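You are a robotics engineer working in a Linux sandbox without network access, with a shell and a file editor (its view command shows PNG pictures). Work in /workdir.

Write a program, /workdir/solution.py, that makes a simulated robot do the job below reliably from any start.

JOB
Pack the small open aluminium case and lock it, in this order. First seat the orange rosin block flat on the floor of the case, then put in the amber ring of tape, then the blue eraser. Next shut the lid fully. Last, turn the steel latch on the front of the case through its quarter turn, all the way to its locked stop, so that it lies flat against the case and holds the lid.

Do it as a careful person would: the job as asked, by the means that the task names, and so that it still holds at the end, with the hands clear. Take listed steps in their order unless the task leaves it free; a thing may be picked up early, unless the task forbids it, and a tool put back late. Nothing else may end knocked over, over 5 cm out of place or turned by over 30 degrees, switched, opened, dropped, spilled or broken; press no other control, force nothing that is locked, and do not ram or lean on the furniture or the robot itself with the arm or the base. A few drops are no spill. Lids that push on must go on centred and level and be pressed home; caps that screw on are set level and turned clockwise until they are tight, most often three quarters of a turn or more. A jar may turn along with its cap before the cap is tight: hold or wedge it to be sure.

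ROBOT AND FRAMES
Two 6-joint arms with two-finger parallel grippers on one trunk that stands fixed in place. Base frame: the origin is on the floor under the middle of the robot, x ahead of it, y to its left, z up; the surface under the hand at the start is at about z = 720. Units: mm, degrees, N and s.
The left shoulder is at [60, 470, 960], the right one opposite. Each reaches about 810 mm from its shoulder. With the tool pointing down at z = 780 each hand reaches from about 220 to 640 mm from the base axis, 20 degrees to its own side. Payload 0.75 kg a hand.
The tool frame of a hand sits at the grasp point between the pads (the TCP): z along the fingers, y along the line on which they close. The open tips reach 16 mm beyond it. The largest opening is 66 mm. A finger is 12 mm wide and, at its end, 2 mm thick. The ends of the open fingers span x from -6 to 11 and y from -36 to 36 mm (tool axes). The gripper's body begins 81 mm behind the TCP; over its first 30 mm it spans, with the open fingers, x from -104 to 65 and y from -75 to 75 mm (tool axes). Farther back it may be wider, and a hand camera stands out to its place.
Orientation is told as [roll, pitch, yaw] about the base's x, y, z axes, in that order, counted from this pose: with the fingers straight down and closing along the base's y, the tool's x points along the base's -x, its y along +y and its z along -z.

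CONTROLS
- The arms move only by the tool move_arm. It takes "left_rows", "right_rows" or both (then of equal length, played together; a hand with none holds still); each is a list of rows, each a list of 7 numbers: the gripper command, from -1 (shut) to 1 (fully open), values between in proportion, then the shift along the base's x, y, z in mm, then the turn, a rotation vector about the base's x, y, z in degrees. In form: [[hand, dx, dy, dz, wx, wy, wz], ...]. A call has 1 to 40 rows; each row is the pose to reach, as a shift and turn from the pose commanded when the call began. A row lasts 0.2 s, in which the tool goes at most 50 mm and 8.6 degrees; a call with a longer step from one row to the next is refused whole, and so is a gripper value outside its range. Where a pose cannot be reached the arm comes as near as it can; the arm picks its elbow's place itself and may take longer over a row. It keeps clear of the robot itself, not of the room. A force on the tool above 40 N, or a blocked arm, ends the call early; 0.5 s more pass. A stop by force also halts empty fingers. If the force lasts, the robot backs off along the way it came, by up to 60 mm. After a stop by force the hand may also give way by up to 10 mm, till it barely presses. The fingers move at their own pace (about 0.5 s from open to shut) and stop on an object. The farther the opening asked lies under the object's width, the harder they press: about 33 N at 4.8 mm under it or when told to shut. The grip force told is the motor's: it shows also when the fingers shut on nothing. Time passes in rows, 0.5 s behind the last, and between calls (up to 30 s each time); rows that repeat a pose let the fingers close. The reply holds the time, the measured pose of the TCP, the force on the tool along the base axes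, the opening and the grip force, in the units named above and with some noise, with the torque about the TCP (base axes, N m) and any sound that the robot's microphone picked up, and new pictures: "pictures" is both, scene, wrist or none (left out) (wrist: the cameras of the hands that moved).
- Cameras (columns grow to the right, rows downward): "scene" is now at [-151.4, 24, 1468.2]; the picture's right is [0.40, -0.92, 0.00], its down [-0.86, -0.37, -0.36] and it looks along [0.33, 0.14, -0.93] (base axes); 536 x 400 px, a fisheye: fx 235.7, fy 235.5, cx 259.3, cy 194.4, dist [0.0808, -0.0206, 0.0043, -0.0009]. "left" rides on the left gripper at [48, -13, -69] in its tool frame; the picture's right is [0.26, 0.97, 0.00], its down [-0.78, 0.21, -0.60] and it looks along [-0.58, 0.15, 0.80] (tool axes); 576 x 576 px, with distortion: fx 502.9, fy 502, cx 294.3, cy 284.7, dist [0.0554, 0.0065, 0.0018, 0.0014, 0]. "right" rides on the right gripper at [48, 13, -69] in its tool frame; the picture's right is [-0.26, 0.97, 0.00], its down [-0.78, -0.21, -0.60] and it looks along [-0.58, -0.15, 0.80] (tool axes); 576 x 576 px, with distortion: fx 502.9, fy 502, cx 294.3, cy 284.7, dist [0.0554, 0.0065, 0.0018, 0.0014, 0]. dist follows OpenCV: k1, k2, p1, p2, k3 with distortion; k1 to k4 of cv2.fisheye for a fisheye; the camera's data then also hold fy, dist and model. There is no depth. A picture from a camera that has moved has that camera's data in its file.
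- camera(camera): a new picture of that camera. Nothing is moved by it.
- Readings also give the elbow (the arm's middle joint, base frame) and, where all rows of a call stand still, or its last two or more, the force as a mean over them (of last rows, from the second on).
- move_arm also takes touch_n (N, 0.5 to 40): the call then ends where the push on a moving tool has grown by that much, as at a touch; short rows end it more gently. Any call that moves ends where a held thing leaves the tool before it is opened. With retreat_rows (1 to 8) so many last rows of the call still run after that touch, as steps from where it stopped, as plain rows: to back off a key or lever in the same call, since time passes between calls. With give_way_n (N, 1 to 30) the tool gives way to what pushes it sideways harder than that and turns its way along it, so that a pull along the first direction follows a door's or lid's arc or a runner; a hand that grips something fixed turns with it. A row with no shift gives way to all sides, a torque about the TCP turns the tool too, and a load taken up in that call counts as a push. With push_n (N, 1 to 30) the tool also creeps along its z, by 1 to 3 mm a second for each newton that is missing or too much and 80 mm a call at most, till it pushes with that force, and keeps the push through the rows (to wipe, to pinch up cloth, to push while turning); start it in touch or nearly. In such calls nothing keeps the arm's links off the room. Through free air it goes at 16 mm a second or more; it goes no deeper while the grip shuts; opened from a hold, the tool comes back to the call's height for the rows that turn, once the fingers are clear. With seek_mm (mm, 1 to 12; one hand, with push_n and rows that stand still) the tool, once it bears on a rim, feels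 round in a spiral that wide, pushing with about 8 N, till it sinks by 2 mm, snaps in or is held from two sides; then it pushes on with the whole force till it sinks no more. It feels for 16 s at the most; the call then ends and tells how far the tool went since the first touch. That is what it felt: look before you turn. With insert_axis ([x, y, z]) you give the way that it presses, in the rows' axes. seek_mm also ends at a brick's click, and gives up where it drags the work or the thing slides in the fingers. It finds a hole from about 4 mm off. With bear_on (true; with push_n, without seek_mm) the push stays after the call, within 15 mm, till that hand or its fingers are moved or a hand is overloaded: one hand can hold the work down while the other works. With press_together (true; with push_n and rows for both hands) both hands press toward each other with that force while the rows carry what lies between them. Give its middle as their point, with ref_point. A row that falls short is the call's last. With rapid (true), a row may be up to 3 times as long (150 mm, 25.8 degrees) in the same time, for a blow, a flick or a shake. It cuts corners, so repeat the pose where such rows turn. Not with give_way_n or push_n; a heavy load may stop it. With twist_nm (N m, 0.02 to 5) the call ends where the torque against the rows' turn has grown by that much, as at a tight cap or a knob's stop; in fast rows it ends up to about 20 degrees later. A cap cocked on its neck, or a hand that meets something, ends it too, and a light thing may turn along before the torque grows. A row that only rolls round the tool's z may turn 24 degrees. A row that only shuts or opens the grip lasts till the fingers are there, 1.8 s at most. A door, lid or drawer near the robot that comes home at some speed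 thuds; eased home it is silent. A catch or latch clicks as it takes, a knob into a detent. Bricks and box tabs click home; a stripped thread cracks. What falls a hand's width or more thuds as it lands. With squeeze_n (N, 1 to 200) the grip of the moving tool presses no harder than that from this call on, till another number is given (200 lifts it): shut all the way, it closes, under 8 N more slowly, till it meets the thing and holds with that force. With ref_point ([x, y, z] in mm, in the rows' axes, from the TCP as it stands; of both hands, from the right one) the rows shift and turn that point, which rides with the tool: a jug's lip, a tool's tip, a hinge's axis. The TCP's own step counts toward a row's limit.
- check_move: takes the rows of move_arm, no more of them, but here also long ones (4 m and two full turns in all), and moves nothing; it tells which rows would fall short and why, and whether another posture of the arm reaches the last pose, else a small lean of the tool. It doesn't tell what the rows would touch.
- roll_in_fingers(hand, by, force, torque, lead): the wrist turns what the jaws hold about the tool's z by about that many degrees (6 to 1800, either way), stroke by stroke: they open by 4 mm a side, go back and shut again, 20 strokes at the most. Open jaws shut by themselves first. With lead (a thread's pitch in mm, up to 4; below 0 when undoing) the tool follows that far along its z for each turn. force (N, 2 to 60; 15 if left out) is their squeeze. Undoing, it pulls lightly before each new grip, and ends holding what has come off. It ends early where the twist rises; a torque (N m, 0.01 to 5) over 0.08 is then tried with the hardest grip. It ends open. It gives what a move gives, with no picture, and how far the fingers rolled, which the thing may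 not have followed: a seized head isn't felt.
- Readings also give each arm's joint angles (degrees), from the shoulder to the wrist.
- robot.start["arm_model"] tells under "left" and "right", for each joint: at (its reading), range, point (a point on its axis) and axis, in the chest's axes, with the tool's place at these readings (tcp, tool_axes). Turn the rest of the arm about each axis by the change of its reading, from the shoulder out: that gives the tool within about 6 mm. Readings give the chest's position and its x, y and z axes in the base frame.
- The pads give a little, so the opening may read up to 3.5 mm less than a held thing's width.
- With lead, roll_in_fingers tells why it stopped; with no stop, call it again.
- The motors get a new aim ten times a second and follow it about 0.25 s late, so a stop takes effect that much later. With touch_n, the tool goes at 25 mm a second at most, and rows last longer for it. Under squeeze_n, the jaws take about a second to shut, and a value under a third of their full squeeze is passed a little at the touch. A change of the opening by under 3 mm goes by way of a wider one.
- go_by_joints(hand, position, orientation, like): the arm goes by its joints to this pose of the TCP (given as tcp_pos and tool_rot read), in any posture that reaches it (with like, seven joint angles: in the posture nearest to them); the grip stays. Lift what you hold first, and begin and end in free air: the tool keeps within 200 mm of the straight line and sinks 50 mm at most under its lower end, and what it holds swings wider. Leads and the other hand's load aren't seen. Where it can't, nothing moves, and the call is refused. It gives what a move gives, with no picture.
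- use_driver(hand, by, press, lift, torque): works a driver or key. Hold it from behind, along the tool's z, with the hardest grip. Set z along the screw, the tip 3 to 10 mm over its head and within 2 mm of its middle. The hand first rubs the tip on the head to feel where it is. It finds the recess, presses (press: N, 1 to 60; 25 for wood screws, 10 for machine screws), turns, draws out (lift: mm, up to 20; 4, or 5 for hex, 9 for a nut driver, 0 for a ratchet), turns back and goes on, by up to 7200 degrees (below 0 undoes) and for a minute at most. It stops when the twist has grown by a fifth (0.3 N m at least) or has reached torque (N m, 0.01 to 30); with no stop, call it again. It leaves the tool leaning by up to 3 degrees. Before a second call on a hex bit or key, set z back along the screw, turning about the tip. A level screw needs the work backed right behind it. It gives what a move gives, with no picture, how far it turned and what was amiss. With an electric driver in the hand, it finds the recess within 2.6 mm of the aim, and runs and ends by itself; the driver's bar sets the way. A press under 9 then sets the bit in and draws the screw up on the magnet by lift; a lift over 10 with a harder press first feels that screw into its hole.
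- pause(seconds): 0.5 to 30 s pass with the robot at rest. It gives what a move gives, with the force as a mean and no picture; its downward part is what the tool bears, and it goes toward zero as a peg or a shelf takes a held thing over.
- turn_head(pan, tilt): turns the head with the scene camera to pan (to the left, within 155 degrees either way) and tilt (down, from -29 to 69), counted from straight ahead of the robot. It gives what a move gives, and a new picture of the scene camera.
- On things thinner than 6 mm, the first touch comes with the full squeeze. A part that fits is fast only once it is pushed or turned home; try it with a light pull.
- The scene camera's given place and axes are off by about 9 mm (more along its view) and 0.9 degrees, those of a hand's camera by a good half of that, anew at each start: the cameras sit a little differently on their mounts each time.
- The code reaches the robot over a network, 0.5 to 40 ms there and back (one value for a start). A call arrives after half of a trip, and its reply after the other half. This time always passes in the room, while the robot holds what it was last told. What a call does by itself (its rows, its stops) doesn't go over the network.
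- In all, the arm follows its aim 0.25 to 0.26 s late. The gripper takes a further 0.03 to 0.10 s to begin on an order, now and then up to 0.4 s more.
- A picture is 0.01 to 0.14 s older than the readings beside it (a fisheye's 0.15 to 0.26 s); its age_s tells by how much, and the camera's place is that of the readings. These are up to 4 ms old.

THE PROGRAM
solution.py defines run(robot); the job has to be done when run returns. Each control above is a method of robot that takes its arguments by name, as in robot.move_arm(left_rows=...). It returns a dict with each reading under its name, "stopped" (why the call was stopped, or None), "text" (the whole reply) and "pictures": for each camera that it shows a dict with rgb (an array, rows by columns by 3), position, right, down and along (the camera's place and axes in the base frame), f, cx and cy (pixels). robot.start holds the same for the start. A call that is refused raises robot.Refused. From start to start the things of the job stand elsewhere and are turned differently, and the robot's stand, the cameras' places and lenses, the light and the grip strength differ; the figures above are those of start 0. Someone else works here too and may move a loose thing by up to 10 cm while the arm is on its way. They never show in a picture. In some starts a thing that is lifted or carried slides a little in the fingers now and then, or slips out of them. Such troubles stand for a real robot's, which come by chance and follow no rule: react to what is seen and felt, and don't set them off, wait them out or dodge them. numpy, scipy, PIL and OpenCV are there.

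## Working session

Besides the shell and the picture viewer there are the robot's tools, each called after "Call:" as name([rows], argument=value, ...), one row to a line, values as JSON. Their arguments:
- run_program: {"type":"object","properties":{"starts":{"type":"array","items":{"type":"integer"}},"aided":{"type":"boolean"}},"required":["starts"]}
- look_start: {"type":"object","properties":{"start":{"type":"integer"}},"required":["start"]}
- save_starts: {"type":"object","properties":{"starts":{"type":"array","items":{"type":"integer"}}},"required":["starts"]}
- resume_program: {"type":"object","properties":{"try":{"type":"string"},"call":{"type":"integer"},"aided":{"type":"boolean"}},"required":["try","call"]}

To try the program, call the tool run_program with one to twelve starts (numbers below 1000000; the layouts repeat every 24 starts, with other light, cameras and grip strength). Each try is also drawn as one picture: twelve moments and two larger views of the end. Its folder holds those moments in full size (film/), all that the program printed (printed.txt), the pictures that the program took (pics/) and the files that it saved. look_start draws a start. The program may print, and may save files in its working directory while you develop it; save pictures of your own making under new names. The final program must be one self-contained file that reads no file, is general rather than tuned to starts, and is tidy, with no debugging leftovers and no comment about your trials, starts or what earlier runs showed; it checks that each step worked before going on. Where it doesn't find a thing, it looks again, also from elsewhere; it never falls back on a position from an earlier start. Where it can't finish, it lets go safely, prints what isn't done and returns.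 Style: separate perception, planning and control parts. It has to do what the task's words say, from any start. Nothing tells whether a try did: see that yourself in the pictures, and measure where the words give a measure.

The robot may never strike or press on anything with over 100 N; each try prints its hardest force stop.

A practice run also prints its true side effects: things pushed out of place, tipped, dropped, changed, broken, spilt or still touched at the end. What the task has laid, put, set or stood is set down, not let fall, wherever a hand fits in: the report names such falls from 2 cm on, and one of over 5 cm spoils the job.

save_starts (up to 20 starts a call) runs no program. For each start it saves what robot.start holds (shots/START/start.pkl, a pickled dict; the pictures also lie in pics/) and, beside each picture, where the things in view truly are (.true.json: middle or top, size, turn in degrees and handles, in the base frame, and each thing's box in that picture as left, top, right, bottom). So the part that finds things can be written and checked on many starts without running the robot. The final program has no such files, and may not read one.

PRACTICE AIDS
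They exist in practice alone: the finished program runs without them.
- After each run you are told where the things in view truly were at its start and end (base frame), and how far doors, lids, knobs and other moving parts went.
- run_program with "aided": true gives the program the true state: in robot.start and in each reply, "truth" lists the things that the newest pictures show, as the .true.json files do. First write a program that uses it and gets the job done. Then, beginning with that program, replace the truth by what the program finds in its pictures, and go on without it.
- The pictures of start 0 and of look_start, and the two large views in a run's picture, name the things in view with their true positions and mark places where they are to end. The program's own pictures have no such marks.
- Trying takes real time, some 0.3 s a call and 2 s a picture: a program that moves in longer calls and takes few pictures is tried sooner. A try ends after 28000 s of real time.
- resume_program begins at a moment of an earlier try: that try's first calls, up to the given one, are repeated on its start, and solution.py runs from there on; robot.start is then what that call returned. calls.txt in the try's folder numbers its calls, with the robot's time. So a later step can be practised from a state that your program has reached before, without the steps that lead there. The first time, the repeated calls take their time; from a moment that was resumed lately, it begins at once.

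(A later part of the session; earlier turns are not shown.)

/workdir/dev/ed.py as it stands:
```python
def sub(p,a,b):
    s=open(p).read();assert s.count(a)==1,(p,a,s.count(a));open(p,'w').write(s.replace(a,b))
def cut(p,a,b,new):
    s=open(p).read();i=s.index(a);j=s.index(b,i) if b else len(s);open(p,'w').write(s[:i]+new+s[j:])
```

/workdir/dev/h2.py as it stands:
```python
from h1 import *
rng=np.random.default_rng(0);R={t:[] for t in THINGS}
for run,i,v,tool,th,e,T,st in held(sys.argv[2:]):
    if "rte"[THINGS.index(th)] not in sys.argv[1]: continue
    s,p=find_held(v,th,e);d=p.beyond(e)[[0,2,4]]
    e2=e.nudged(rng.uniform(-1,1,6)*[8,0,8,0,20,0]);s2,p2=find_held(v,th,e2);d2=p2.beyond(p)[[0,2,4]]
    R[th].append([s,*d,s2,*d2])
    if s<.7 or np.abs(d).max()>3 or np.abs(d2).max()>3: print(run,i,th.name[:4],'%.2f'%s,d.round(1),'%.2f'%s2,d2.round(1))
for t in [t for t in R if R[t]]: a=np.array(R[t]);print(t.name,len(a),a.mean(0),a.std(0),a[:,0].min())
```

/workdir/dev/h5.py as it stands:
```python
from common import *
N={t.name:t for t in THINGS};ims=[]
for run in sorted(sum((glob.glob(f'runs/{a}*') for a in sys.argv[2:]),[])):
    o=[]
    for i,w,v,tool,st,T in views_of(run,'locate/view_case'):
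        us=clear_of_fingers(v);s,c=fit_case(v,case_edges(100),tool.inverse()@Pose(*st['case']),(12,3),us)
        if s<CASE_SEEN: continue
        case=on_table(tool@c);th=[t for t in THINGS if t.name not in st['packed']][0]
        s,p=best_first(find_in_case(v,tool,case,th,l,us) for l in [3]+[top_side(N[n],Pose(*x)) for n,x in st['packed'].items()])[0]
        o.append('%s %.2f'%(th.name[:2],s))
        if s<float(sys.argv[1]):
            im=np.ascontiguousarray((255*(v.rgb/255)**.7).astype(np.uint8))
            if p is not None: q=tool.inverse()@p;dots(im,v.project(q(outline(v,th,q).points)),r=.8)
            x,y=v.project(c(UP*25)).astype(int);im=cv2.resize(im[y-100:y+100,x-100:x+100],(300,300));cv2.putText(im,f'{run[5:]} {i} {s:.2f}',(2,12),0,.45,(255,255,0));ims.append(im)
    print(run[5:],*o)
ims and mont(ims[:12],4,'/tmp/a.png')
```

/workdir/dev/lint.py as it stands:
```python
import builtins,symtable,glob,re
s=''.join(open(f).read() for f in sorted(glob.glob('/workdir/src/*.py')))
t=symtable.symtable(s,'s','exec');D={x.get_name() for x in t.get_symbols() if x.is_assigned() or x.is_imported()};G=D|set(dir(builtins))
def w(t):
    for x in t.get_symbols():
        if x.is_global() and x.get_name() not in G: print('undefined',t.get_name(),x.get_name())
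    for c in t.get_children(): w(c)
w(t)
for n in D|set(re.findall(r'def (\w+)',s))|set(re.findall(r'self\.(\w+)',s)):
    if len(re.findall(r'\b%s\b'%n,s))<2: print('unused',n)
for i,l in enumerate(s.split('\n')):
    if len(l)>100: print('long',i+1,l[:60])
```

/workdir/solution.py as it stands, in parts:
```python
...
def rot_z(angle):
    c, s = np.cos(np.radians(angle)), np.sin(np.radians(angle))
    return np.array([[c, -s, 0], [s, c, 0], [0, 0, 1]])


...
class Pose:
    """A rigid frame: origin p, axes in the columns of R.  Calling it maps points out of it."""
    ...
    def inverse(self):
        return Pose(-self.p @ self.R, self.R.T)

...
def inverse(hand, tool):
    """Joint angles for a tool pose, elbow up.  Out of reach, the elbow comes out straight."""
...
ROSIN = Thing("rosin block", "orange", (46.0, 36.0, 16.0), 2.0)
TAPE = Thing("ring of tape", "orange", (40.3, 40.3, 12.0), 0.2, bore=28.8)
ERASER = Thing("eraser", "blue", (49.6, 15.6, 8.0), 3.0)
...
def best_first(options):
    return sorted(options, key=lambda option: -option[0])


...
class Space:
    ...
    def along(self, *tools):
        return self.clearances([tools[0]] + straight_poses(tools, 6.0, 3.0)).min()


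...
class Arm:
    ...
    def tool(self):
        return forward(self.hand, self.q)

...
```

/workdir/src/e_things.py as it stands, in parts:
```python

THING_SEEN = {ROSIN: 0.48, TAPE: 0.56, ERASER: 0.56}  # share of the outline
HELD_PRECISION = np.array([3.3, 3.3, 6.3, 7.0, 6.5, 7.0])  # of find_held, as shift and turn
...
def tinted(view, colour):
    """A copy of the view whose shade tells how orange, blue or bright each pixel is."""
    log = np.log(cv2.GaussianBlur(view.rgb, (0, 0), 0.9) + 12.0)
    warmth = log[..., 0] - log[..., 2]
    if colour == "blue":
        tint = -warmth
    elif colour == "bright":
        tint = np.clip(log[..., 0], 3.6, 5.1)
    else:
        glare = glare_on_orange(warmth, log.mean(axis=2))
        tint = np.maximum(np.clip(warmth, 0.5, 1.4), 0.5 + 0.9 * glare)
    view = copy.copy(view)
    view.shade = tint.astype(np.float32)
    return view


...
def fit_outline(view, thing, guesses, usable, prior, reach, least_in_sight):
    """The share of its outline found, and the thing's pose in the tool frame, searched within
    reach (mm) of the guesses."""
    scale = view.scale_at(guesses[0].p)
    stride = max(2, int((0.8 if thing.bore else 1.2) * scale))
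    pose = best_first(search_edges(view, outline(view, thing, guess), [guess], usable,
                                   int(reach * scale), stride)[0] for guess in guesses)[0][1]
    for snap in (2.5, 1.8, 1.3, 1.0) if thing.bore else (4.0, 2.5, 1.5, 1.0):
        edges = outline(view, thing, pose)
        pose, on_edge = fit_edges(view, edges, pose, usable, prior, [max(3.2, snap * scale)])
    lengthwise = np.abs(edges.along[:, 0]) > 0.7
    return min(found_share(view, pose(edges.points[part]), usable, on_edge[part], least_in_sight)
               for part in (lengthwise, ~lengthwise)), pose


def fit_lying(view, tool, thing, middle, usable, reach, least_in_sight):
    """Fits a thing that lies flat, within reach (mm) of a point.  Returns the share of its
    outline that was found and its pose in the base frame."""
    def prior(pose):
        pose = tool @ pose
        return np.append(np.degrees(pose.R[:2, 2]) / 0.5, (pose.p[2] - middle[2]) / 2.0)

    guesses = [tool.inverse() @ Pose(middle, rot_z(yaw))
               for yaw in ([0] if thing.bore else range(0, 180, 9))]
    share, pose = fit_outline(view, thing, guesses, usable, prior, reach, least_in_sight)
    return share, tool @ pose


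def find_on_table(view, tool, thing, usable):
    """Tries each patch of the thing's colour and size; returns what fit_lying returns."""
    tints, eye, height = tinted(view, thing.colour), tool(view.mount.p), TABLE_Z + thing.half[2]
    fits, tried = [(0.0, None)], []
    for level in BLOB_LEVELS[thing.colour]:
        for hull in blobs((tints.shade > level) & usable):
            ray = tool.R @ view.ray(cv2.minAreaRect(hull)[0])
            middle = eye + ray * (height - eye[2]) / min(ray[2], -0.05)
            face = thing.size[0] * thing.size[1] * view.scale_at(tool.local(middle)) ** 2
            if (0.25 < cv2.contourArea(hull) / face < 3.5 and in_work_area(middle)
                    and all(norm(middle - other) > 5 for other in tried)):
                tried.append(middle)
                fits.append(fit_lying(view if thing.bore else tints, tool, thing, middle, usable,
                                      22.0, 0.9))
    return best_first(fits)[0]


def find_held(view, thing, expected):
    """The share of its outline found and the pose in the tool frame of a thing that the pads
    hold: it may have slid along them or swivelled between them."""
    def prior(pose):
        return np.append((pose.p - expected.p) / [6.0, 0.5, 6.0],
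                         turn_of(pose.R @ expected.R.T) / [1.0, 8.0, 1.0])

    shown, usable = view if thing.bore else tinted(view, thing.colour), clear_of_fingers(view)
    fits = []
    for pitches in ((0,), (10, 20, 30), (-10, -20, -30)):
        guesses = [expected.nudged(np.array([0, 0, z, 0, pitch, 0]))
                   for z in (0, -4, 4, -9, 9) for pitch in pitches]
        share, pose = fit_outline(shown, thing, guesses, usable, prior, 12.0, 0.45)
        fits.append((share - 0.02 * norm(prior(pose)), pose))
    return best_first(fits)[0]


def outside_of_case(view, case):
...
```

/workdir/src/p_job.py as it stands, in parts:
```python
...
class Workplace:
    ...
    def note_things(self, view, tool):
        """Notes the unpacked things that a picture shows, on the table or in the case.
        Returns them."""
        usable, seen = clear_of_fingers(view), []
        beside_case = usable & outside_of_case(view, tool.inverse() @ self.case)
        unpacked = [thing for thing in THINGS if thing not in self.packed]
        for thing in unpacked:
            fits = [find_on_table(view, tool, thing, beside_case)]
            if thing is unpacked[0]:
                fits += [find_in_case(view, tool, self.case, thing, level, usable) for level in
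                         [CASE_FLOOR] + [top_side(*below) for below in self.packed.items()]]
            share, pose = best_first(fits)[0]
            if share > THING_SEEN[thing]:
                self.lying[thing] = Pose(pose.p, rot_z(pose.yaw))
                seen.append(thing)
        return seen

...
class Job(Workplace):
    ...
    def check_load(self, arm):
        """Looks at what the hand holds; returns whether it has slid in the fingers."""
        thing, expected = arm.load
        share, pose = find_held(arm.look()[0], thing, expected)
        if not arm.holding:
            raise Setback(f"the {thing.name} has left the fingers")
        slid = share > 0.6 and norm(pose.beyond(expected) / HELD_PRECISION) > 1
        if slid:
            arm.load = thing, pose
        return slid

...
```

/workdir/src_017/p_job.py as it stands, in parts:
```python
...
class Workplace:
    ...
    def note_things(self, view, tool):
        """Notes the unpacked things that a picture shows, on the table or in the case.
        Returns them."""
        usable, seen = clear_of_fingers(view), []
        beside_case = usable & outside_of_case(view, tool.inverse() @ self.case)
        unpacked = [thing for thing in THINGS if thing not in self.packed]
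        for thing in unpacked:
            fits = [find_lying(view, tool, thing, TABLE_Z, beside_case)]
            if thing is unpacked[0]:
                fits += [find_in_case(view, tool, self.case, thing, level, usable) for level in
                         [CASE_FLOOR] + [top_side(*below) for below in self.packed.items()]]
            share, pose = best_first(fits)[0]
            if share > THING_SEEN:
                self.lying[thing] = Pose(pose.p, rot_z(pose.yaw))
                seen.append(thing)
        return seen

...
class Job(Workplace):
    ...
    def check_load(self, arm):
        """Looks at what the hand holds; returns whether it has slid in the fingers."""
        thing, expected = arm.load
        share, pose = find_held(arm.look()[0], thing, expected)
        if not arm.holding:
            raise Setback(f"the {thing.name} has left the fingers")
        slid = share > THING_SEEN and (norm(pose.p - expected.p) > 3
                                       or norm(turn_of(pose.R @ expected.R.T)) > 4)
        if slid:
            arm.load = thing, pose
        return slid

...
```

```bash
cd /workdir && cat > /tmp/e11.py <<'EOF'
exec(open('dev/ed.py').read())
p='src/e_things.py'
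sub(p,'''    lengthwise = np.abs(edges.along[:, 0]) > 0.7
''','''    sides = np.abs(edges.along[:, 0]) > 0.7
    slender = thing.size[0] > 2 * thing.size[1]  # then only its ends tell it from a stripe
''')
sub(p,'for part in (lengthwise, ~lengthwise)), pose','for part in ((sides, ~sides) if slender else [slice(None)])), pose')
EOF
python3 /tmp/e11.py; OMP_NUM_THREADS=1 python3 dev/h4.py 014 017 018 | head -4; python3 dev/h2.py rt 014 017 018 | tail -2; python3 dev/h5.py 0 017_start2 017_start13 018;  cat src/*.py dev/dbg1.py > solution.py
```

```text
rosin 1 20 med 0.92 low 0.75 017_23:29  0.84 017_13:38  0.85 014_1:26  0.85 017_10:29  0.86 017_13:25 | false 0.34 017_22:27 d280  0.32 017_22:89 d118  0.32 017_22:63 d110
rosin 0 25 med 0.92 low 0.75 017_13:47  0.83 017_13:44  0.84 014_8:39  0.86 014_3:36  0.87 014_3:39 | false 0.0 018_13:40 d99  0.0 018_13:36 d99
tape 1 41 med 0.89 low 0.82 014_3:27  0.84 017_2:67  0.85 017_10:26  0.85 017_10:56  0.85 017_2:24 | false 0.35 014_8:30 d129  0.34 017_5:26 d291  0.34 014_1:30 d141
tape 0 35 med 0.89 low 0.8 017_23:114  0.82 017_2:94  0.82 017_23:111  0.83 014_1:39  0.85 014_8:39 | false 0.29 017_10:34 d246  0.27 017_22:39 d285  0.26 017_10:31 d253
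rosin block 29 [ 0.88  0.37 -0.26  0.13  0.86 -0.    0.01 -0.03] [0.07 1.1  1.04 2.38 0.07 0.03 0.09 0.2 ] 0.7017149990242333
ring of tape 32 [ 0.85  0.65 -0.82  0.56  0.79 -0.19  0.44  0.48] [0.03 0.6  1.39 2.84 0.11 0.99 1.38 1.52] 0.7831264072503012
017_start13 ro 0.86 ro 0.78 ri 0.79
017_start2 ro 0.95 ro 0.82 ri 0.89 er 0.77
017_start22 ro 0.99 ro 0.98 ri 0.86 er 0.57 er 0.54 er 0.54
017_start23 ro 0.69 ro 0.99 ri 0.86 er 0.87
018_start13 ro 0.35 ro 0.29 ro 0.99 ri 0.80 ri 0.85 er 0.76
018_start17 ro 0.99 ri 0.87 er 0.81
018_start22 ro 0.73 ri 0.32 ri 0.33 ri 0.87 er 0.78
```

```bash
cd /workdir && cat > /tmp/e12.py <<'EOF'
exec(open('dev/ed.py').read())
sub('src/e_things.py','THING_SEEN = {ROSIN: 0.48, TAPE: 0.56, ERASER: 0.56}  #','THING_SEEN = 0.55  #')
p='src/p_job.py'
sub(p,'if share > THING_SEEN[thing]:','if share > THING_SEEN:')
sub(p,'slid = share > 0.6 and','slid = share > THING_SEEN and')
EOF
python3 /tmp/e12.py; python3 dev/lint.py; cat src/*.py dev/dbg1.py > solution.py; python3 -c "exec(open('solution.py').read().split('import pickle')[0])" && echo ok; ls runs | tail -3
```

```text
unused __matmul__
unused __call__
ok
018_start13
018_start17
018_start22
```

Call:
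run_program(starts=[31,33,35,36,38,39], aided=true)

```text
start 31: the program ran to its end; ended at 263 s after 113 calls; force stops 0; side effects: none; picture: runs/019_start31/film.png
truly, at the start (base frame, mm): rosin block middle [294.0, -47.0, 728.0], turned 19.0 degrees; amber tape roll middle [341.0, 90.0, 726.0], turned -122.0 degrees; blue eraser middle [336.0, 177.0, 724.0], turned -9.0 degrees; parts case lid middle [537.0, 0.0, 805.0], turned to 100.0 degrees (shut 0.0, open 100.0); parts case latch middle [415.0, 0.0, 743.0], turned to 80.0 degrees (shut 0.0, open 80.0); parts case handle middle [554.0, 0.0, 817.0], turned to 0.0 degrees (shut 0.0, open 178.0); aluminium parts case middle [470.0, 0.0, 745.0], turned -90.0 degrees; glass screen guard middle [602.0, 171.0, 720.0], turned 142.0 degrees; repair book cover middle [595.0, 338.0, 734.0], turned to -0.0 degrees (shut 0.0, open 180.0); repair book middle [595.0, 338.0, 727.0], turned 86.0 degrees; sealed cleaner tin middle [679.0, 73.0, 788.0], turned 83.0 degrees; steel parts dish middle [540.0, 455.0, 728.0], turned 90.0 degrees; white wiping rag middle [693.0, 213.0, 724.0], its own corners [[693.0, 114.0, 721.0], [629.0, 206.0, 721.0], [696.0, 307.0, 721.0], [631.0, 221.0, 723.0]], 58% lying open; lamp lower arm middle [789.0, 208.0, 942.0], turned to -0.0 degrees (shut -15.0, open 35.0); phone display middle [727.0, 67.0, 792.0], turned 173.0 degrees; nipper handle middle [737.0, 140.0, 728.0], turned to -0.0 degrees (shut 0.0, open 28.0)
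truly, at the end (base frame, mm): parts case lid middle [473.0, -2.0, 792.0], turned to -0.0 degrees (shut 0.0, open 100.0); parts case latch middle [431.0, -1.0, 756.0], turned to 0.1 degrees (shut 0.0, open 80.0); steel parts dish middle [540.0, 455.0, 728.0], turned 90.0 degrees; repair book cover middle [595.0, 338.0, 734.0], turned to -0.0 degrees (shut 0.0, open 180.0); navy curtain middle [574.0, -482.0, 1033.0], its own corners [[554.0, -649.0, 153.0], [583.0, -308.0, 154.0], [587.0, -305.0, 1910.0], [569.0, -650.0, 1910.0]], 2% lying open; repair book middle [595.0, 338.0, 727.0], turned 86.0 degrees; glass screen guard middle [602.0, 171.0, 720.0], turned 142.0 degrees; heating mat plug middle [490.0, 640.0, 753.0], turned 90.0 degrees; parts case handle middle [458.0, -2.0, 806.0], turned to -0.0 degrees (shut 0.0, open 178.0); aluminium parts case middle [473.0, -2.0, 745.0], turned -91.0 degrees; toothpick pot cap middle [709.0, -226.0, 784.0], turned 90.0 degrees; white wiping rag middle [693.0, 213.0, 724.0], its own corners [[693.0, 114.0, 721.0], [629.0, 206.0, 721.0], [696.0, 307.0, 721.0], [631.0, 221.0, 723.0]], 58% lying open; desk lamp cord middle [711.0, 427.0, 731.0]
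truly, parts that move: parts case lid turns from 0 (shut) to 100 (open) degrees: 100 at the start, -0 to 100 on the way, -0 at the end; parts case latch turns from 0 (shut) to 80 (open) degrees: 80 at the start, 0.1 to 80 on the way, 0.1 at the end; parts case handle turns from 0 (shut) to 178 (open) degrees: 0 at the start, 0 to 0.1 on the way, -0 at the end; repair book cover turns from 0 (shut) to 180 (open) degrees: -0 at the start, -0 to -0 on the way, -0 at the end; lamp lower arm turns from -15 (shut) to 35 (open) degrees: -0 at the start, -0 to -0 on the way, -0 at the end; nipper handle turns from 0 (shut) to 28 (open) degrees: -0 at the start, -0 to -0 on the way, -0 at the end
The case is packed, shut and locked.

start 33: the program ran to its end; ended at 283 s after 126 calls; force stops 0; side effects: none; picture: runs/019_start33/film.png
truly, at the start (base frame, mm): rosin block middle [362.0, -163.0, 728.0], turned 14.0 degrees; amber tape roll middle [278.0, 56.0, 726.0], turned 127.0 degrees; blue eraser middle [286.0, 246.0, 724.0], turned -90.0 degrees; parts case lid middle [487.0, 50.0, 805.0], turned to 100.0 degrees (shut 0.0, open 100.0); parts case latch middle [365.0, 50.0, 743.0], turned to 80.0 degrees (shut 0.0, open 80.0); parts case handle middle [504.0, 50.0, 817.0], turned to 0.0 degrees (shut 0.0, open 178.0); aluminium parts case middle [420.0, 50.0, 745.0], turned -90.0 degrees; navy curtain middle [524.0, -432.0, 1033.0], its own corners [[504.0, -599.0, 153.0], [533.0, -258.0, 154.0], [537.0, -255.0, 1910.0], [519.0, -600.0, 1910.0]], 2% lying open; alcohol bottle cap middle [669.0, -102.0, 822.0], turned 72.0 degrees; toothpick pot cap middle [659.0, -176.0, 784.0], turned 90.0 degrees; sealed cleaner tin middle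 [629.0, 123.0, 788.0], turned 83.0 degrees; glass screen guard middle [552.0, 221.0, 720.0], turned 142.0 degrees; toothpick middle [650.0, -179.0, 753.0], turned 90.0 degrees; toothpick middle [654.0, -172.0, 753.0], turned 90.0 degrees; toothpick middle [655.0, -165.0, 753.0], turned 90.0 degrees; toothpick pot middle [659.0, -176.0, 752.0], turned 90.0 degrees
truly, at the end (base frame, mm): parts case lid middle [424.0, 47.0, 792.0], turned to -0.0 degrees (shut 0.0, open 100.0); parts case latch middle [382.0, 48.0, 756.0], turned to 0.1 degrees (shut 0.0, open 80.0); navy curtain middle [524.0, -432.0, 1033.0], its own corners [[504.0, -599.0, 153.0], [533.0, -258.0, 154.0], [537.0, -255.0, 1910.0], [519.0, -600.0, 1910.0]], 2% lying open; repair book cover middle [545.0, 388.0, 734.0], turned to -0.0 degrees (shut 0.0, open 180.0); repair book middle [545.0, 388.0, 727.0], turned 86.0 degrees; steel parts dish middle [490.0, 505.0, 728.0], turned 90.0 degrees; parts case handle middle [409.0, 47.0, 806.0], turned to -0.0 degrees (shut 0.0, open 178.0); glass screen guard middle [552.0, 221.0, 720.0], turned 142.0 degrees; aluminium parts case middle [424.0, 47.0, 745.0], turned -91.0 degrees; desk lamp plug middle [570.0, 570.0, 753.0], turned 90.0 degrees; white wiping rag middle [643.0, 263.0, 724.0], its own corners [[643.0, 164.0, 721.0], [579.0, 256.0, 721.0], [646.0, 357.0, 721.0], [581.0, 271.0, 723.0]], 58% lying open; heating mat plug middle [440.0, 690.0, 753.0], turned 90.0 degrees; sealed cleaner tin middle [629.0, 123.0, 788.0], turned 83.0 degrees; toothpick pot cap middle [659.0, -176.0, 784.0], turned 90.0 degrees; desk lamp cord middle [661.0, 477.0, 731.0]; lamp swivel middle [718.0, 288.0, 767.0], turned to -0.0 degrees (shut -70.0, open 70.0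)
truly, parts that move: parts case lid turns from 0 (shut) to 100 (open) degrees: 100 at the start, -0 to 100 on the way, -0 at the end; parts case latch turns from 0 (shut) to 80 (open) degrees: 80 at the start, 0.1 to 80 on the way, 0.1 at the end; parts case handle turns from 0 (shut) to 178 (open) degrees: 0 at the start, 0 to 0.1 on the way, -0 at the end; repair book cover turns from 0 (shut) to 180 (open) degrees: -0 at the start, -0 to -0 on the way, -0 at the end; lamp lower arm turns from -15 (shut) to 35 (open) degrees: -0 at the start, -0 to -0 on the way, -0 at the end; nipper handle turns from 0 (shut) to 28 (open) degrees: -0 at the start, -0 to -0 on the way, -0 at the end; lamp swivel turns from -70 (shut) to 70 (open) degrees: -0 at the start, -0 to -0 on the way, -0 at the end
The case is packed, shut and locked.

start 35: the program ran to its end; ended at 279 s after 129 calls; force stops 0; side effects: none; picture: runs/019_start35/film.png
truly, at the start (base frame, mm): rosin block middle [313.0, -183.0, 728.0], turned -153.0 degrees; parts case top [420.0, -50.0, 723.0], turned -90.0 degrees; amber tape roll middle [263.0, 69.0, 726.0], turned -34.0 degrees; blue eraser middle [294.0, -6.0, 724.0], turned 170.0 degrees; parts case lid middle [487.0, -50.0, 805.0], turned to 100.0 degrees (shut 0.0, open 100.0); parts case latch middle [365.0, -50.0, 743.0], turned to 80.0 degrees (shut 0.0, open 80.0); alcohol bottle cap middle [669.0, -202.0, 822.0], turned 72.0 degrees; toothpick pot cap middle [659.0, -276.0, 784.0], turned 90.0 degrees; navy curtain middle [524.0, -532.0, 1033.0], its own corners [[504.0, -699.0, 153.0], [533.0, -358.0, 154.0], [537.0, -355.0, 1910.0], [519.0, -700.0, 1910.0]], 2% lying open; aluminium parts case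 middle [420.0, -50.0, 745.0], turned -90.0 degrees; toothpick middle [650.0, -279.0, 753.0], turned 90.0 degrees; toothpick middle [654.0, -272.0, 753.0], turned 90.0 degrees; toothpick middle [655.0, -265.0, 753.0], turned 90.0 degrees; toothpick pot middle [659.0, -276.0, 752.0], turned 90.0 degrees; alcohol bottle middle [669.0, -202.0, 766.0], turned 72.0 degrees; toothpick middle [664.0, -286.0, 753.0], turned 90.0 degrees
truly, at the end (base frame, mm): parts case lid middle [425.0, -55.0, 792.0], turned to -0.0 degrees (shut 0.0, open 100.0); parts case latch middle [382.0, -53.0, 756.0], turned to 0.1 degrees (shut 0.0, open 80.0); steel parts dish middle [490.0, 405.0, 728.0], turned 90.0 degrees; repair book cover middle [545.0, 288.0, 734.0], turned to -0.0 degrees (shut 0.0, open 180.0); repair book middle [545.0, 288.0, 727.0], turned 86.0 degrees; heating mat plug middle [440.0, 590.0, 753.0], turned 90.0 degrees; parts case handle middle [409.0, -54.0, 806.0], turned to -0.0 degrees (shut 0.0, open 178.0); navy curtain middle [524.0, -532.0, 1033.0], its own corners [[504.0, -699.0, 153.0], [533.0, -358.0, 154.0], [537.0, -355.0, 1910.0], [519.0, -700.0, 1910.0]], 2% lying open; desk lamp plug middle [570.0, 470.0, 753.0], turned 90.0 degrees; aluminium parts case middle [425.0, -55.0, 745.0], turned -93.0 degrees; glass screen guard middle [552.0, 121.0, 720.0], turned 142.0 degrees; toothpick pot cap middle [659.0, -276.0, 784.0], turned 90.0 degrees; toothpick middle [650.0, -279.0, 753.0], turned 90.0 degrees; toothpick middle [654.0, -272.0, 753.0], turned 90.0 degrees; toothpick middle [656.0, -280.0, 753.0], turned 90.0 degrees; toothpick middle [655.0, -265.0, 753.0], turned 90.0 degrees
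truly, parts that move: parts case lid turns from 0 (shut) to 100 (open) degrees: 100 at the start, -0 to 100 on the way, -0 at the end; parts case latch turns from 0 (shut) to 80 (open) degrees: 80 at the start, 0.1 to 80 on the way, 0.1 at the end; repair book cover turns from 0 (shut) to 180 (open) degrees: -0 at the start, -0 to -0 on the way, -0 at the end; parts case handle turns from 0 (shut) to 178 (open) degrees: 0 at the start, 0 to 0.1 on the way, -0 at the end; nipper handle turns from 0 (shut) to 28 (open) degrees: -0 at the start, -0 to -0 on the way, -0 at the end; lamp lower arm turns from -15 (shut) to 35 (open) degrees: -0 at the start, -0 to -0 on the way, -0 at the end
the eraser is no longer where it was; trying again
The case is packed, shut and locked.

start 36: the program ran to its end; ended at 271 s after 116 calls; force stops 0; side effects: none; picture: runs/019_start36/film.png
truly, at the start (base frame, mm): rosin block middle [296.0, -208.0, 728.0], turned 17.0 degrees; parts case top [420.0, 0.0, 723.0], turned -90.0 degrees; blue eraser middle [265.0, 139.0, 724.0], turned -2.0 degrees; parts case lid middle [487.0, 0.0, 805.0], turned to 100.0 degrees (shut 0.0, open 100.0); parts case latch middle [365.0, 0.0, 743.0], turned to 80.0 degrees (shut 0.0, open 80.0); navy curtain middle [525.0, -482.0, 1033.0], its own corners [[505.0, -649.0, 153.0], [533.0, -308.0, 154.0], [537.0, -305.0, 1910.0], [519.0, -650.0, 1910.0]], 2% lying open; parts case handle middle [504.0, 0.0, 817.0], turned to 0.0 degrees (shut 0.0, open 178.0); aluminium parts case middle [420.0, 0.0, 745.0], turned -90.0 degrees; alcohol bottle cap middle [669.0, -152.0, 822.0], turned 72.0 degrees; toothpick pot cap middle [659.0, -226.0, 784.0], turned 90.0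 degrees; toothpick middle [650.0, -229.0, 753.0], turned 90.0 degrees; toothpick middle [654.0, -222.0, 753.0], turned 90.0 degrees; toothpick middle [655.0, -215.0, 753.0], turned 90.0 degrees; toothpick pot middle [659.0, -226.0, 752.0], turned 90.0 degrees; toothpick middle [664.0, -236.0, 753.0], turned 90.0 degrees; toothpick middle [668.0, -219.0, 753.0], turned 90.0 degrees
truly, at the end (base frame, mm): parts case lid middle [424.0, -2.0, 792.0], turned to -0.0 degrees (shut 0.0, open 100.0); parts case latch middle [382.0, -1.0, 756.0], turned to 0.1 degrees (shut 0.0, open 80.0); steel parts dish middle [490.0, 455.0, 728.0], turned 90.0 degrees; repair book cover middle [545.0, 338.0, 734.0], turned to -0.0 degrees (shut 0.0, open 180.0); navy curtain middle [525.0, -482.0, 1033.0], its own corners [[505.0, -649.0, 153.0], [533.0, -308.0, 154.0], [537.0, -305.0, 1910.0], [519.0, -650.0, 1910.0]], 2% lying open; repair book middle [545.0, 338.0, 727.0], turned 86.0 degrees; glass screen guard middle [552.0, 171.0, 720.0], turned 142.0 degrees; heating mat plug middle [440.0, 640.0, 753.0], turned 90.0 degrees; parts case handle middle [409.0, -2.0, 806.0], turned to -0.0 degrees (shut 0.0, open 178.0); toothpick pot cap middle [659.0, -226.0, 784.0], turned 90.0 degrees; aluminium parts case middle [424.0, -2.0, 745.0], turned -92.0 degrees; white wiping rag middle [643.0, 213.0, 724.0], its own corners [[643.0, 115.0, 721.0], [578.0, 207.0, 721.0], [646.0, 307.0, 721.0], [581.0, 221.0, 723.0]], 58% lying open; alcohol bottle cap middle [669.0, -152.0, 822.0], turned 72.0 degrees; alcohol bottle middle [669.0, -152.0, 766.0], turned 72.0 degrees; sealed cleaner tin middle [629.0, 74.0, 788.0], turned 83.0 degrees; heating mat cord middle [584.0, 644.0, 732.0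]
truly, parts that move: parts case lid turns from 0 (shut) to 100 (open) degrees: 100 at the start, -0 to 100 on the way, -0 at the end; parts case latch turns from 0 (shut) to 80 (open) degrees: 80 at the start, 0.1 to 80 on the way, 0.1 at the end; parts case handle turns from 0 (shut) to 178 (open) degrees: 0 at the start, 0 to 0.1 on the way, -0 at the end; repair book cover turns from 0 (shut) to 180 (open) degrees: -0 at the start, -0 to -0 on the way, -0 at the end; nipper handle turns from 0 (shut) to 28 (open) degrees: -0 at the start, -0 to -0 on the way, -0 at the end; lamp lower arm turns from -15 (shut) to 35 (open) degrees: -0 at the start, -0 to -0 on the way, -0 at the end
The case is packed, shut and locked.

start 38: the program ran to its end; ended at 283 s after 121 calls; force stops 0; side effects: none; picture: runs/019_start38/film.png
truly, at the start (base frame, mm): rosin block middle [366.0, -133.0, 728.0], turned -147.0 degrees; parts case top [470.0, -50.0, 723.0], turned -90.0 degrees; amber tape roll middle [321.0, 1.0, 726.0], turned -41.0 degrees; blue eraser middle [440.0, 199.0, 724.0], turned -41.0 degrees; parts case lid middle [537.0, -50.0, 805.0], turned to 100.0 degrees (shut 0.0, open 100.0); parts case latch middle [415.0, -50.0, 743.0], turned to 80.0 degrees (shut 0.0, open 80.0); parts case handle middle [554.0, -50.0, 817.0], turned to 0.0 degrees (shut 0.0, open 178.0); aluminium parts case middle [470.0, -50.0, 745.0], turned -90.0 degrees; alcohol bottle cap middle [719.0, -202.0, 822.0], turned 72.0 degrees
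truly, at the end (base frame, mm): parts case lid middle [473.0, -53.0, 792.0], turned to -0.0 degrees (shut 0.0, open 100.0); parts case latch middle [431.0, -52.0, 756.0], turned to 0.1 degrees (shut 0.0, open 80.0); steel parts dish middle [540.0, 405.0, 728.0], turned 90.0 degrees; repair book cover middle [595.0, 288.0, 734.0], turned to -0.0 degrees (shut 0.0, open 180.0); parts case handle middle [458.0, -52.0, 806.0], turned to -0.0 degrees (shut 0.0, open 178.0); heating mat plug middle [490.0, 590.0, 753.0], turned 90.0 degrees; repair book middle [595.0, 288.0, 727.0], turned 86.0 degrees; navy curtain middle [574.0, -532.0, 1033.0], its own corners [[554.0, -699.0, 153.0], [583.0, -358.0, 154.0], [587.0, -355.0, 1910.0], [569.0, -700.0, 1910.0]], 2% lying open; aluminium parts case middle [474.0, -53.0, 745.0], turned -92.0 degrees; glass screen guard middle [602.0, 121.0, 720.0], turned 142.0 degrees; toothpick pot cap middle [709.0, -276.0, 784.0], turned 90.0 degrees; toothpick middle [700.0, -279.0, 753.0], turned 90.0 degrees; toothpick middle [704.0, -272.0, 753.0], turned 90.0 degrees; toothpick middle [706.0, -280.0, 753.0], turned 90.0 degrees; toothpick middle [705.0, -265.0, 753.0], turned 90.0 degrees; toothpick middle [709.0, -273.0, 753.0], turned 90.0 degrees
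truly, parts that move: parts case lid turns from 0 (shut) to 100 (open) degrees: 100 at the start, -0 to 100 on the way, -0 at the end; parts case latch turns from 0 (shut) to 80 (open) degrees: 80 at the start, 0.1 to 80 on the way, 0.1 at the end; parts case handle turns from 0 (shut) to 178 (open) degrees: 0 at the start, 0 to 0.1 on the way, -0 at the end; repair book cover turns from 0 (shut) to 180 (open) degrees: -0 at the start, -0 to -0 on the way, -0 at the end; nipper handle turns from 0 (shut) to 28 (open) degrees: -0 at the start, -0 to -0 on the way, -0 at the end; lamp lower arm turns from -15 (shut) to 35 (open) degrees: -0 at the start, -0 to -0 on the way, -0 at the end
The case is packed, shut and locked.

start 39: the program ran to its end; ended at 279 s after 119 calls; force stops 0; side effects: none; picture: runs/019_start39/film.png
truly, at the start (base frame, mm): rosin block middle [296.0, -125.0, 728.0], turned 63.0 degrees; parts case top [470.0, 0.0, 723.0], turned -90.0 degrees; amber tape roll middle [338.0, 155.0, 726.0], turned -64.0 degrees; blue eraser middle [419.0, 144.0, 724.0], turned 149.0 degrees; parts case lid middle [537.0, 0.0, 805.0], turned to 100.0 degrees (shut 0.0, open 100.0); parts case latch middle [415.0, 0.0, 743.0], turned to 80.0 degrees (shut 0.0, open 80.0); parts case handle middle [554.0, 0.0, 817.0], turned to 0.0 degrees (shut 0.0, open 178.0); aluminium parts case middle [470.0, 0.0, 745.0], turned -90.0 degrees; alcohol bottle cap middle [719.0, -152.0, 822.0], turned 72.0 degrees; sealed cleaner tin middle [679.0, 73.0, 788.0], turned 83.0 degrees; navy curtain middle [574.0, -482.0, 1033.0], its own corners [[554.0, -649.0, 153.0], [583.0, -308.0, 154.0], [587.0, -305.0, 1910.0], [569.0, -650.0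, 1910.0]], 2% lying open; toothpick pot cap middle [709.0, -226.0, 784.0], turned 90.0 degrees
truly, at the end (base frame, mm): parts case lid middle [474.0, -3.0, 792.0], turned to -0.0 degrees (shut 0.0, open 100.0); parts case latch middle [431.0, -3.0, 756.0], turned to 0.1 degrees (shut 0.0, open 80.0); repair book cover middle [595.0, 338.0, 734.0], turned to -0.0 degrees (shut 0.0, open 180.0); repair book middle [595.0, 338.0, 727.0], turned 86.0 degrees; navy curtain middle [574.0, -482.0, 1033.0], its own corners [[554.0, -649.0, 153.0], [583.0, -308.0, 154.0], [587.0, -305.0, 1910.0], [569.0, -650.0, 1910.0]], 2% lying open; heating mat plug middle [490.0, 640.0, 753.0], turned 90.0 degrees; parts case handle middle [458.0, -3.0, 806.0], turned to -0.0 degrees (shut 0.0, open 178.0); glass screen guard middle [602.0, 171.0, 720.0], turned 142.0 degrees; aluminium parts case middle [474.0, -3.0, 745.0], turned -91.0 degrees; toothpick pot cap middle [709.0, -226.0, 784.0], turned 90.0 degrees; toothpick middle [704.0, -222.0, 753.0], turned 90.0 degrees; white wiping rag middle [693.0, 213.0, 724.0], its own corners [[693.0, 114.0, 721.0], [629.0, 206.0, 721.0], [696.0, 307.0, 721.0], [631.0, 221.0, 723.0]], 58% lying open; toothpick middle [705.0, -215.0, 753.0], turned 90.0 degrees; toothpick middle [709.0, -223.0, 753.0], turned 90.0 degrees; toothpick pot middle [709.0, -226.0, 752.0], turned 90.0 degrees; desk lamp cord middle [711.0, 427.0, 731.0]
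truly, parts that move: parts case lid turns from 0 (shut) to 100 (open) degrees: 100 at the start, -0 to 100 on the way, -0 at the end; parts case latch turns from 0 (shut) to 80 (open) degrees: 80 at the start, 0.1 to 80 on the way, 0.1 at the end; parts case handle turns from 0 (shut) to 178 (open) degrees: 0 at the start, 0 to 0.1 on the way, -0 at the end; repair book cover turns from 0 (shut) to 180 (open) degrees: -0 at the start, -0 to -0 on the way, -0 at the end; nipper handle turns from 0 (shut) to 28 (open) degrees: -0 at the start, -0 to -0 on the way, -0 at the end; lamp lower arm turns from -15 (shut) to 35 (open) degrees: -0 at the start, -0 to -0 on the way, -0 at the end
The case is packed, shut and locked.
```

```bash
cd /workdir; cat >> dev/sm.py <<'EOF'
    print('      last seen',*['%s %s'%(n,(f(n+r'=([^;]+);') or ['-'])[-1]) for n in('rosin','tape','eraser')],sep=' | ')
EOF
python3 dev/sm.py 019; cat runs/019_start38/printed.txt | head; ls runs/019_start38
```

```text
019_31 mnt 89 88 | case 72 cal 2.2 | held 0.78 1.0 1.4 1.9 | take 5.2 low 1.9 | in 98  76 85 | latch -1 tc | rosin ('731', 't0') case 470,0,0 471,-2,-2 473,-2,-1
      Fmax [(26, 62, '49'), (24, 63, '71'), (23, 78, '9')] qmin (8, 51, '39')
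      last seen | rosin 479,-11,731 y81 t0 | tape 479,-11,745 y-115 t0 | eraser 478,-11,755 y-32 t0
019_33 mnt 78 79 66 67 | case 82 cal 1.8 | held 0.81 1.2 2.3 4.8 | take 0.9 low 2.9 | in 42/80  84  73 | latch -1 tc | rosin ('731', 't0') case 420,50,0 421,48,-1 424,47,-1
      Fmax [(26, 62, '59'), (25, 61, '24'), (24, 68, '94')] qmin (15, 47, '46')
      last seen | rosin 429,56,731 y102 t0 | tape 430,54,745 y164 t0 | eraser 428,54,755 y179 t0
019_35 mnt 71 71 69 70 | case 71 cal 1.2 | held 0.76 1.3 3.0 2.6 | take 1.8 low 2.6 | in 95  90  76 | latch -1 tc | rosin ('731', 't0') case 420,-50,0 423,-55,-3 425,-55,-3
      SETBACK the eraser is no longer where it was
      Fmax [(26, 63, '62'), (23, 68, '125'), (23, 67, '117')] qmin (9, 59, '103')
      last seen | rosin 432,-54,731 y-86 t0 | tape 429,-52,745 y-122 t0 | eraser 429,-53,755 y145 t0
019_36 mnt 82 88 | case 80 cal 1.5 | held 0.82 1.5 3.3 2.5 | take 1.5 low 3.4 | in 40/89 78  85 | latch -1 tc | rosin ('731', 't0') case 420,0,0 421,-2,-2 424,-2,-2
      Fmax [(26, 63, '93'), (26, 61, '5'), (25, 64, '49')] qmin (7, 56, '36')
      last seen | rosin 430,2,731 y88 t0 | tape 425,2,745 y-20 t0 | eraser 424,-1,755 y177 t0
019_38 mnt 92 79 78 | case 68 cal 2.5 | held 0.85 1.1 1.8 1.3 | take 1.8 low 2.7 | in 99 88 87 | latch 0 tc | rosin ('731', 't0') case 470,-50,0 472,-53,-2 474,-53,-2
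      Fmax [(27, 38, '78'), (26, 69, '83'), (25, 67, '117')] qmin (27, 38, '78')
      last seen | rosin 479,-55,731 y-91 t0 | tape 479,-57,745 y-77 t0 | eraser 480,-57,755 y133 t0
019_39 mnt 87 94 | case 86 cal 1.3 | held 0.78 1.6 1.7 1.4 | take 1.6 low 4.1 | in 42/97 82  94 | latch -1 tc | rosin ('731', 't0') case 470,0,0 471,-3,-1 474,-3,-1
      Fmax [(30, 49, '41'), (25, 63, '50'), (25, 49, '48')] qmin (5, 49, '40')
      last seen | rosin 478,1,731 y96 t0 | tape 481,-3,745 y-52 t0 | eraser 474,-2,755 y149 t0
The case is packed, shut and locked.
calls.txt
film
film.png
log.pkl
mov.pkl
pics
printed.txt
solution.py
trace.txt
```

View /workdir/runs/019_start38/film.png

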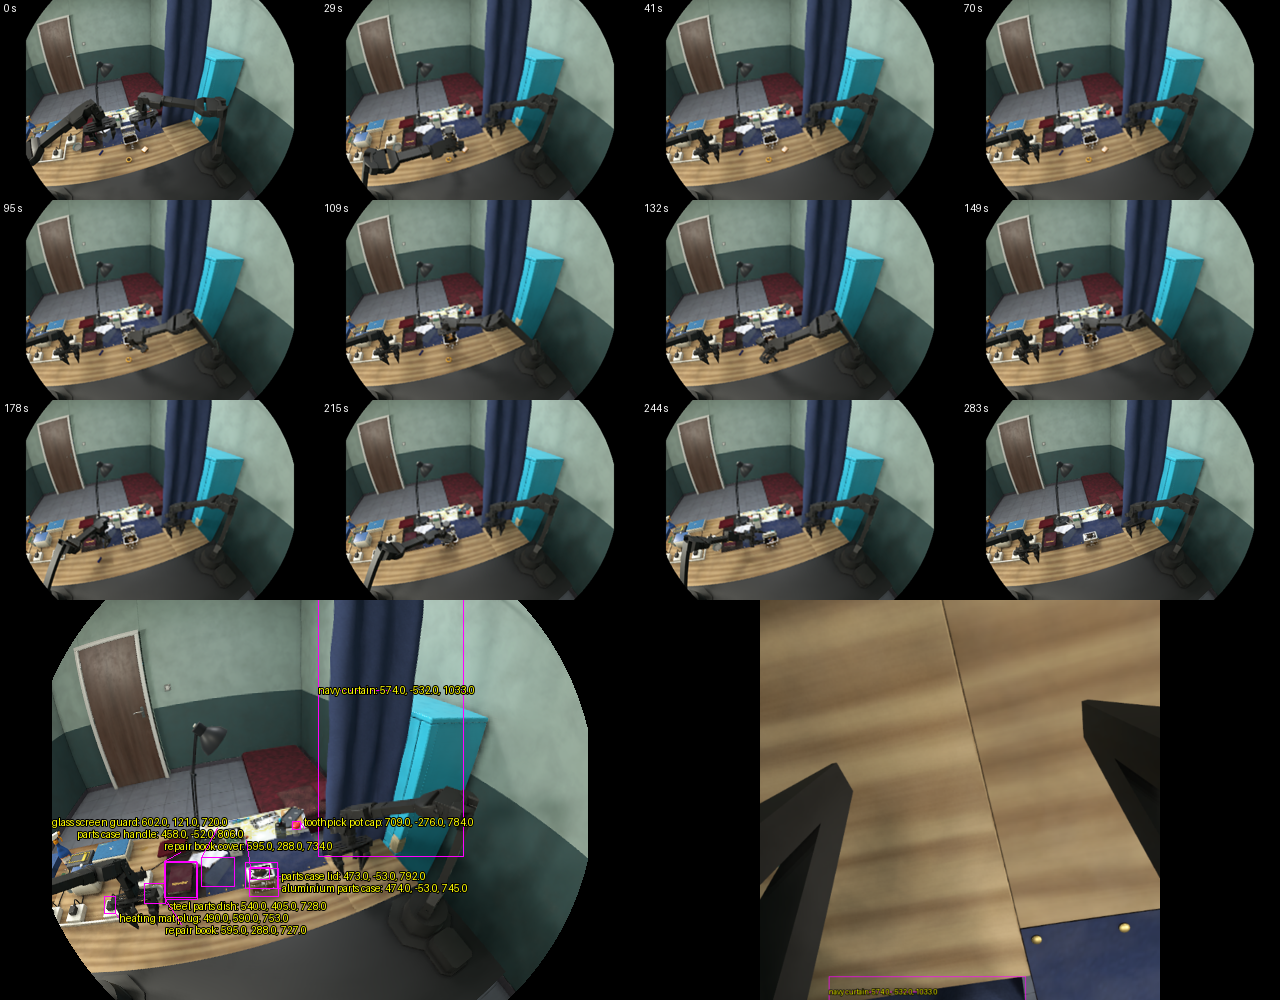

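```bash
cd /workdir && python3 dev/h5.py 0.75 019; grep -n " take to" runs/019_start31/trace.txt | cut -c1-120
```

```text
019_start31 ro 0.98 ri 0.76 er 0.85
019_start33 ro 0.42 ro 0.80 ri 0.84 er 0.73
019_start35 ro 0.95 ri 0.90 er 0.76
019_start36 ro 0.40 ro 0.89 ri 0.78 er 0.85
019_start38 ro 0.99 ri 0.88 er 0.87
019_start39 ro 0.42 ro 0.97 ri 0.82 er 0.94
60:34 95s l take to [290.5 -52.3 725.6] miss [-0.2  0.5  0.8] w 53.9 q74 F18
61:37 99s l take to [290.5 -52.3 757.6] miss [-2.   5.2 -5.4] w 34.7 q75 F9
87:56 139s l take to [336.3  89.6 724.6] miss [ 0.5  0.5 -0.3] w 57.9 q107 F13
88:59 144s l take to [336.3  89.6 756.6] miss [-0.2 -0.1 -1.1] w 38.5 q107 F17
113:78 179s l take to [331.  177.7 722.6] miss [ 0.2 -1.4  1.1] w 34.2 q119 F12
114:81 183s l take to [331.  177.7 754.6] miss [-0.1 -0.4 -0.1] w 14.7 q119 F16
```

View /tmp/a.png

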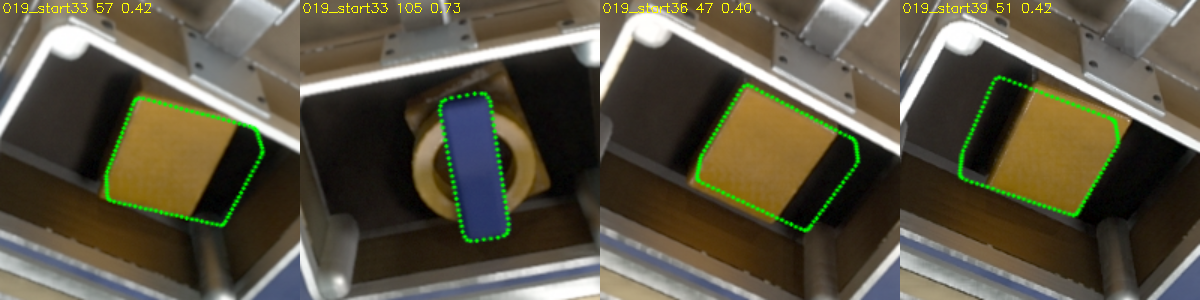

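```bash
cd /workdir && cat > /tmp/e13.py <<'EOF'
exec(open('dev/ed.py').read())
p='src/e_things.py'
cut(p,'    guesses = [tool.inverse() @ Pose(middle, rot_z(yaw))','def find_on_table','''    fits = []
    for yaws in [[0]] if thing.bore else [range(-45, 45, 9), range(45, 135, 9)]:
        guesses = [tool.inverse() @ Pose(middle, rot_z(yaw)) for yaw in yaws]
        share, pose = fit_outline(view, thing, guesses, usable, prior, reach, least_in_sight)
        fits.append((share, tool @ pose))
    return best_first(fits)[0]


''')
EOF
python3 /tmp/e13.py; python3 dev/h5.py 0 019 018; cat src/*.py dev/dbg1.py > solution.py; grep -h -i "slip\|slid\|left the\|leaves" runs/01[4-9]*/trace.txt | sort | uniq -c | head
```

```text
018_start13 ro 0.35 ro 0.29 ro 0.99 ri 0.80 ri 0.85 er 0.76
018_start17 ro 0.99 ri 0.87 er 0.81
018_start22 ro 0.73 ri 0.32 ri 0.33 ri 0.87 er 0.78
019_start31 ro 0.98 ri 0.76 er 0.85
019_start33 ro 0.57 ro 0.80 ri 0.84 er 0.73
019_start35 ro 0.95 ri 0.90 er 0.76
019_start36 ro 0.66 ro 0.89 ri 0.78 er 0.85
019_start38 ro 0.99 ri 0.88 er 0.87
019_start39 ro 0.62 ro 0.97 ri 0.82 er 0.94
```

```bash
cd /workdir && python3 dev/h5.py 0.7 019_start33 019_start36 019_start39 >/dev/null
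```

```text
(no output)
```

View /tmp/a.png

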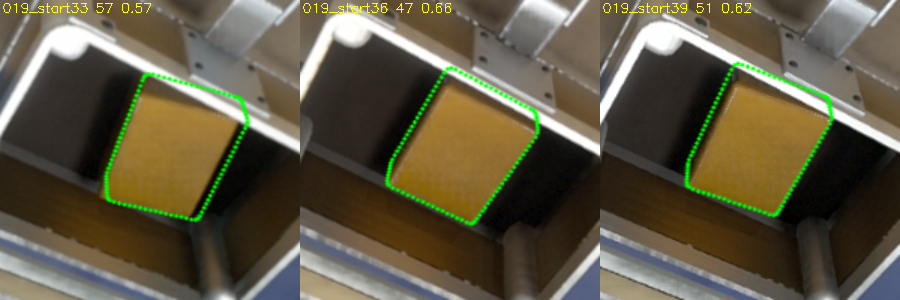

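```bash
cd /workdir && cat > /tmp/e14.py <<'EOF'
exec(open('dev/ed.py').read())
p='src/e_things.py'
sub(p,'tint = np.clip(log[..., 0], 3.6, 5.1)','tint = np.clip(log[..., 0] + 0.7 * warmth, 3.7, 5.8)')
EOF
python3 /tmp/e14.py; python3 dev/h5.py 0 014 017 018 019 | sed -E 's/ (ri|er) [0-9.]+//g; s/_start/_/; s/ ro//g' | tr '\n' ';'
```

```text
014_1 0.98 0.99;014_3 0.96;014_4 0.98;014_8 0.95 0.99;017_10 0.99 0.99;017_13 0.92 0.97;017_2 0.99 0.96;017_22 0.95 0.99;017_23 0.87 0.98;017_5 0.97 0.99;017_6 0.99 0.98;018_13 0.00 0.25 0.99;018_17 0.98;018_22 0.88;019_31 0.97;019_33 0.63 0.92;019_35 0.96;019_36 0.78 0.98;019_38 0.97;019_39 0.66 0.99;
```

```bash
cd /workdir && python3 dev/lint.py; cat src/*.py dev/dbg1.py > solution.py; cp -r src src_020
```

```text
unused __call__
unused __matmul__
```

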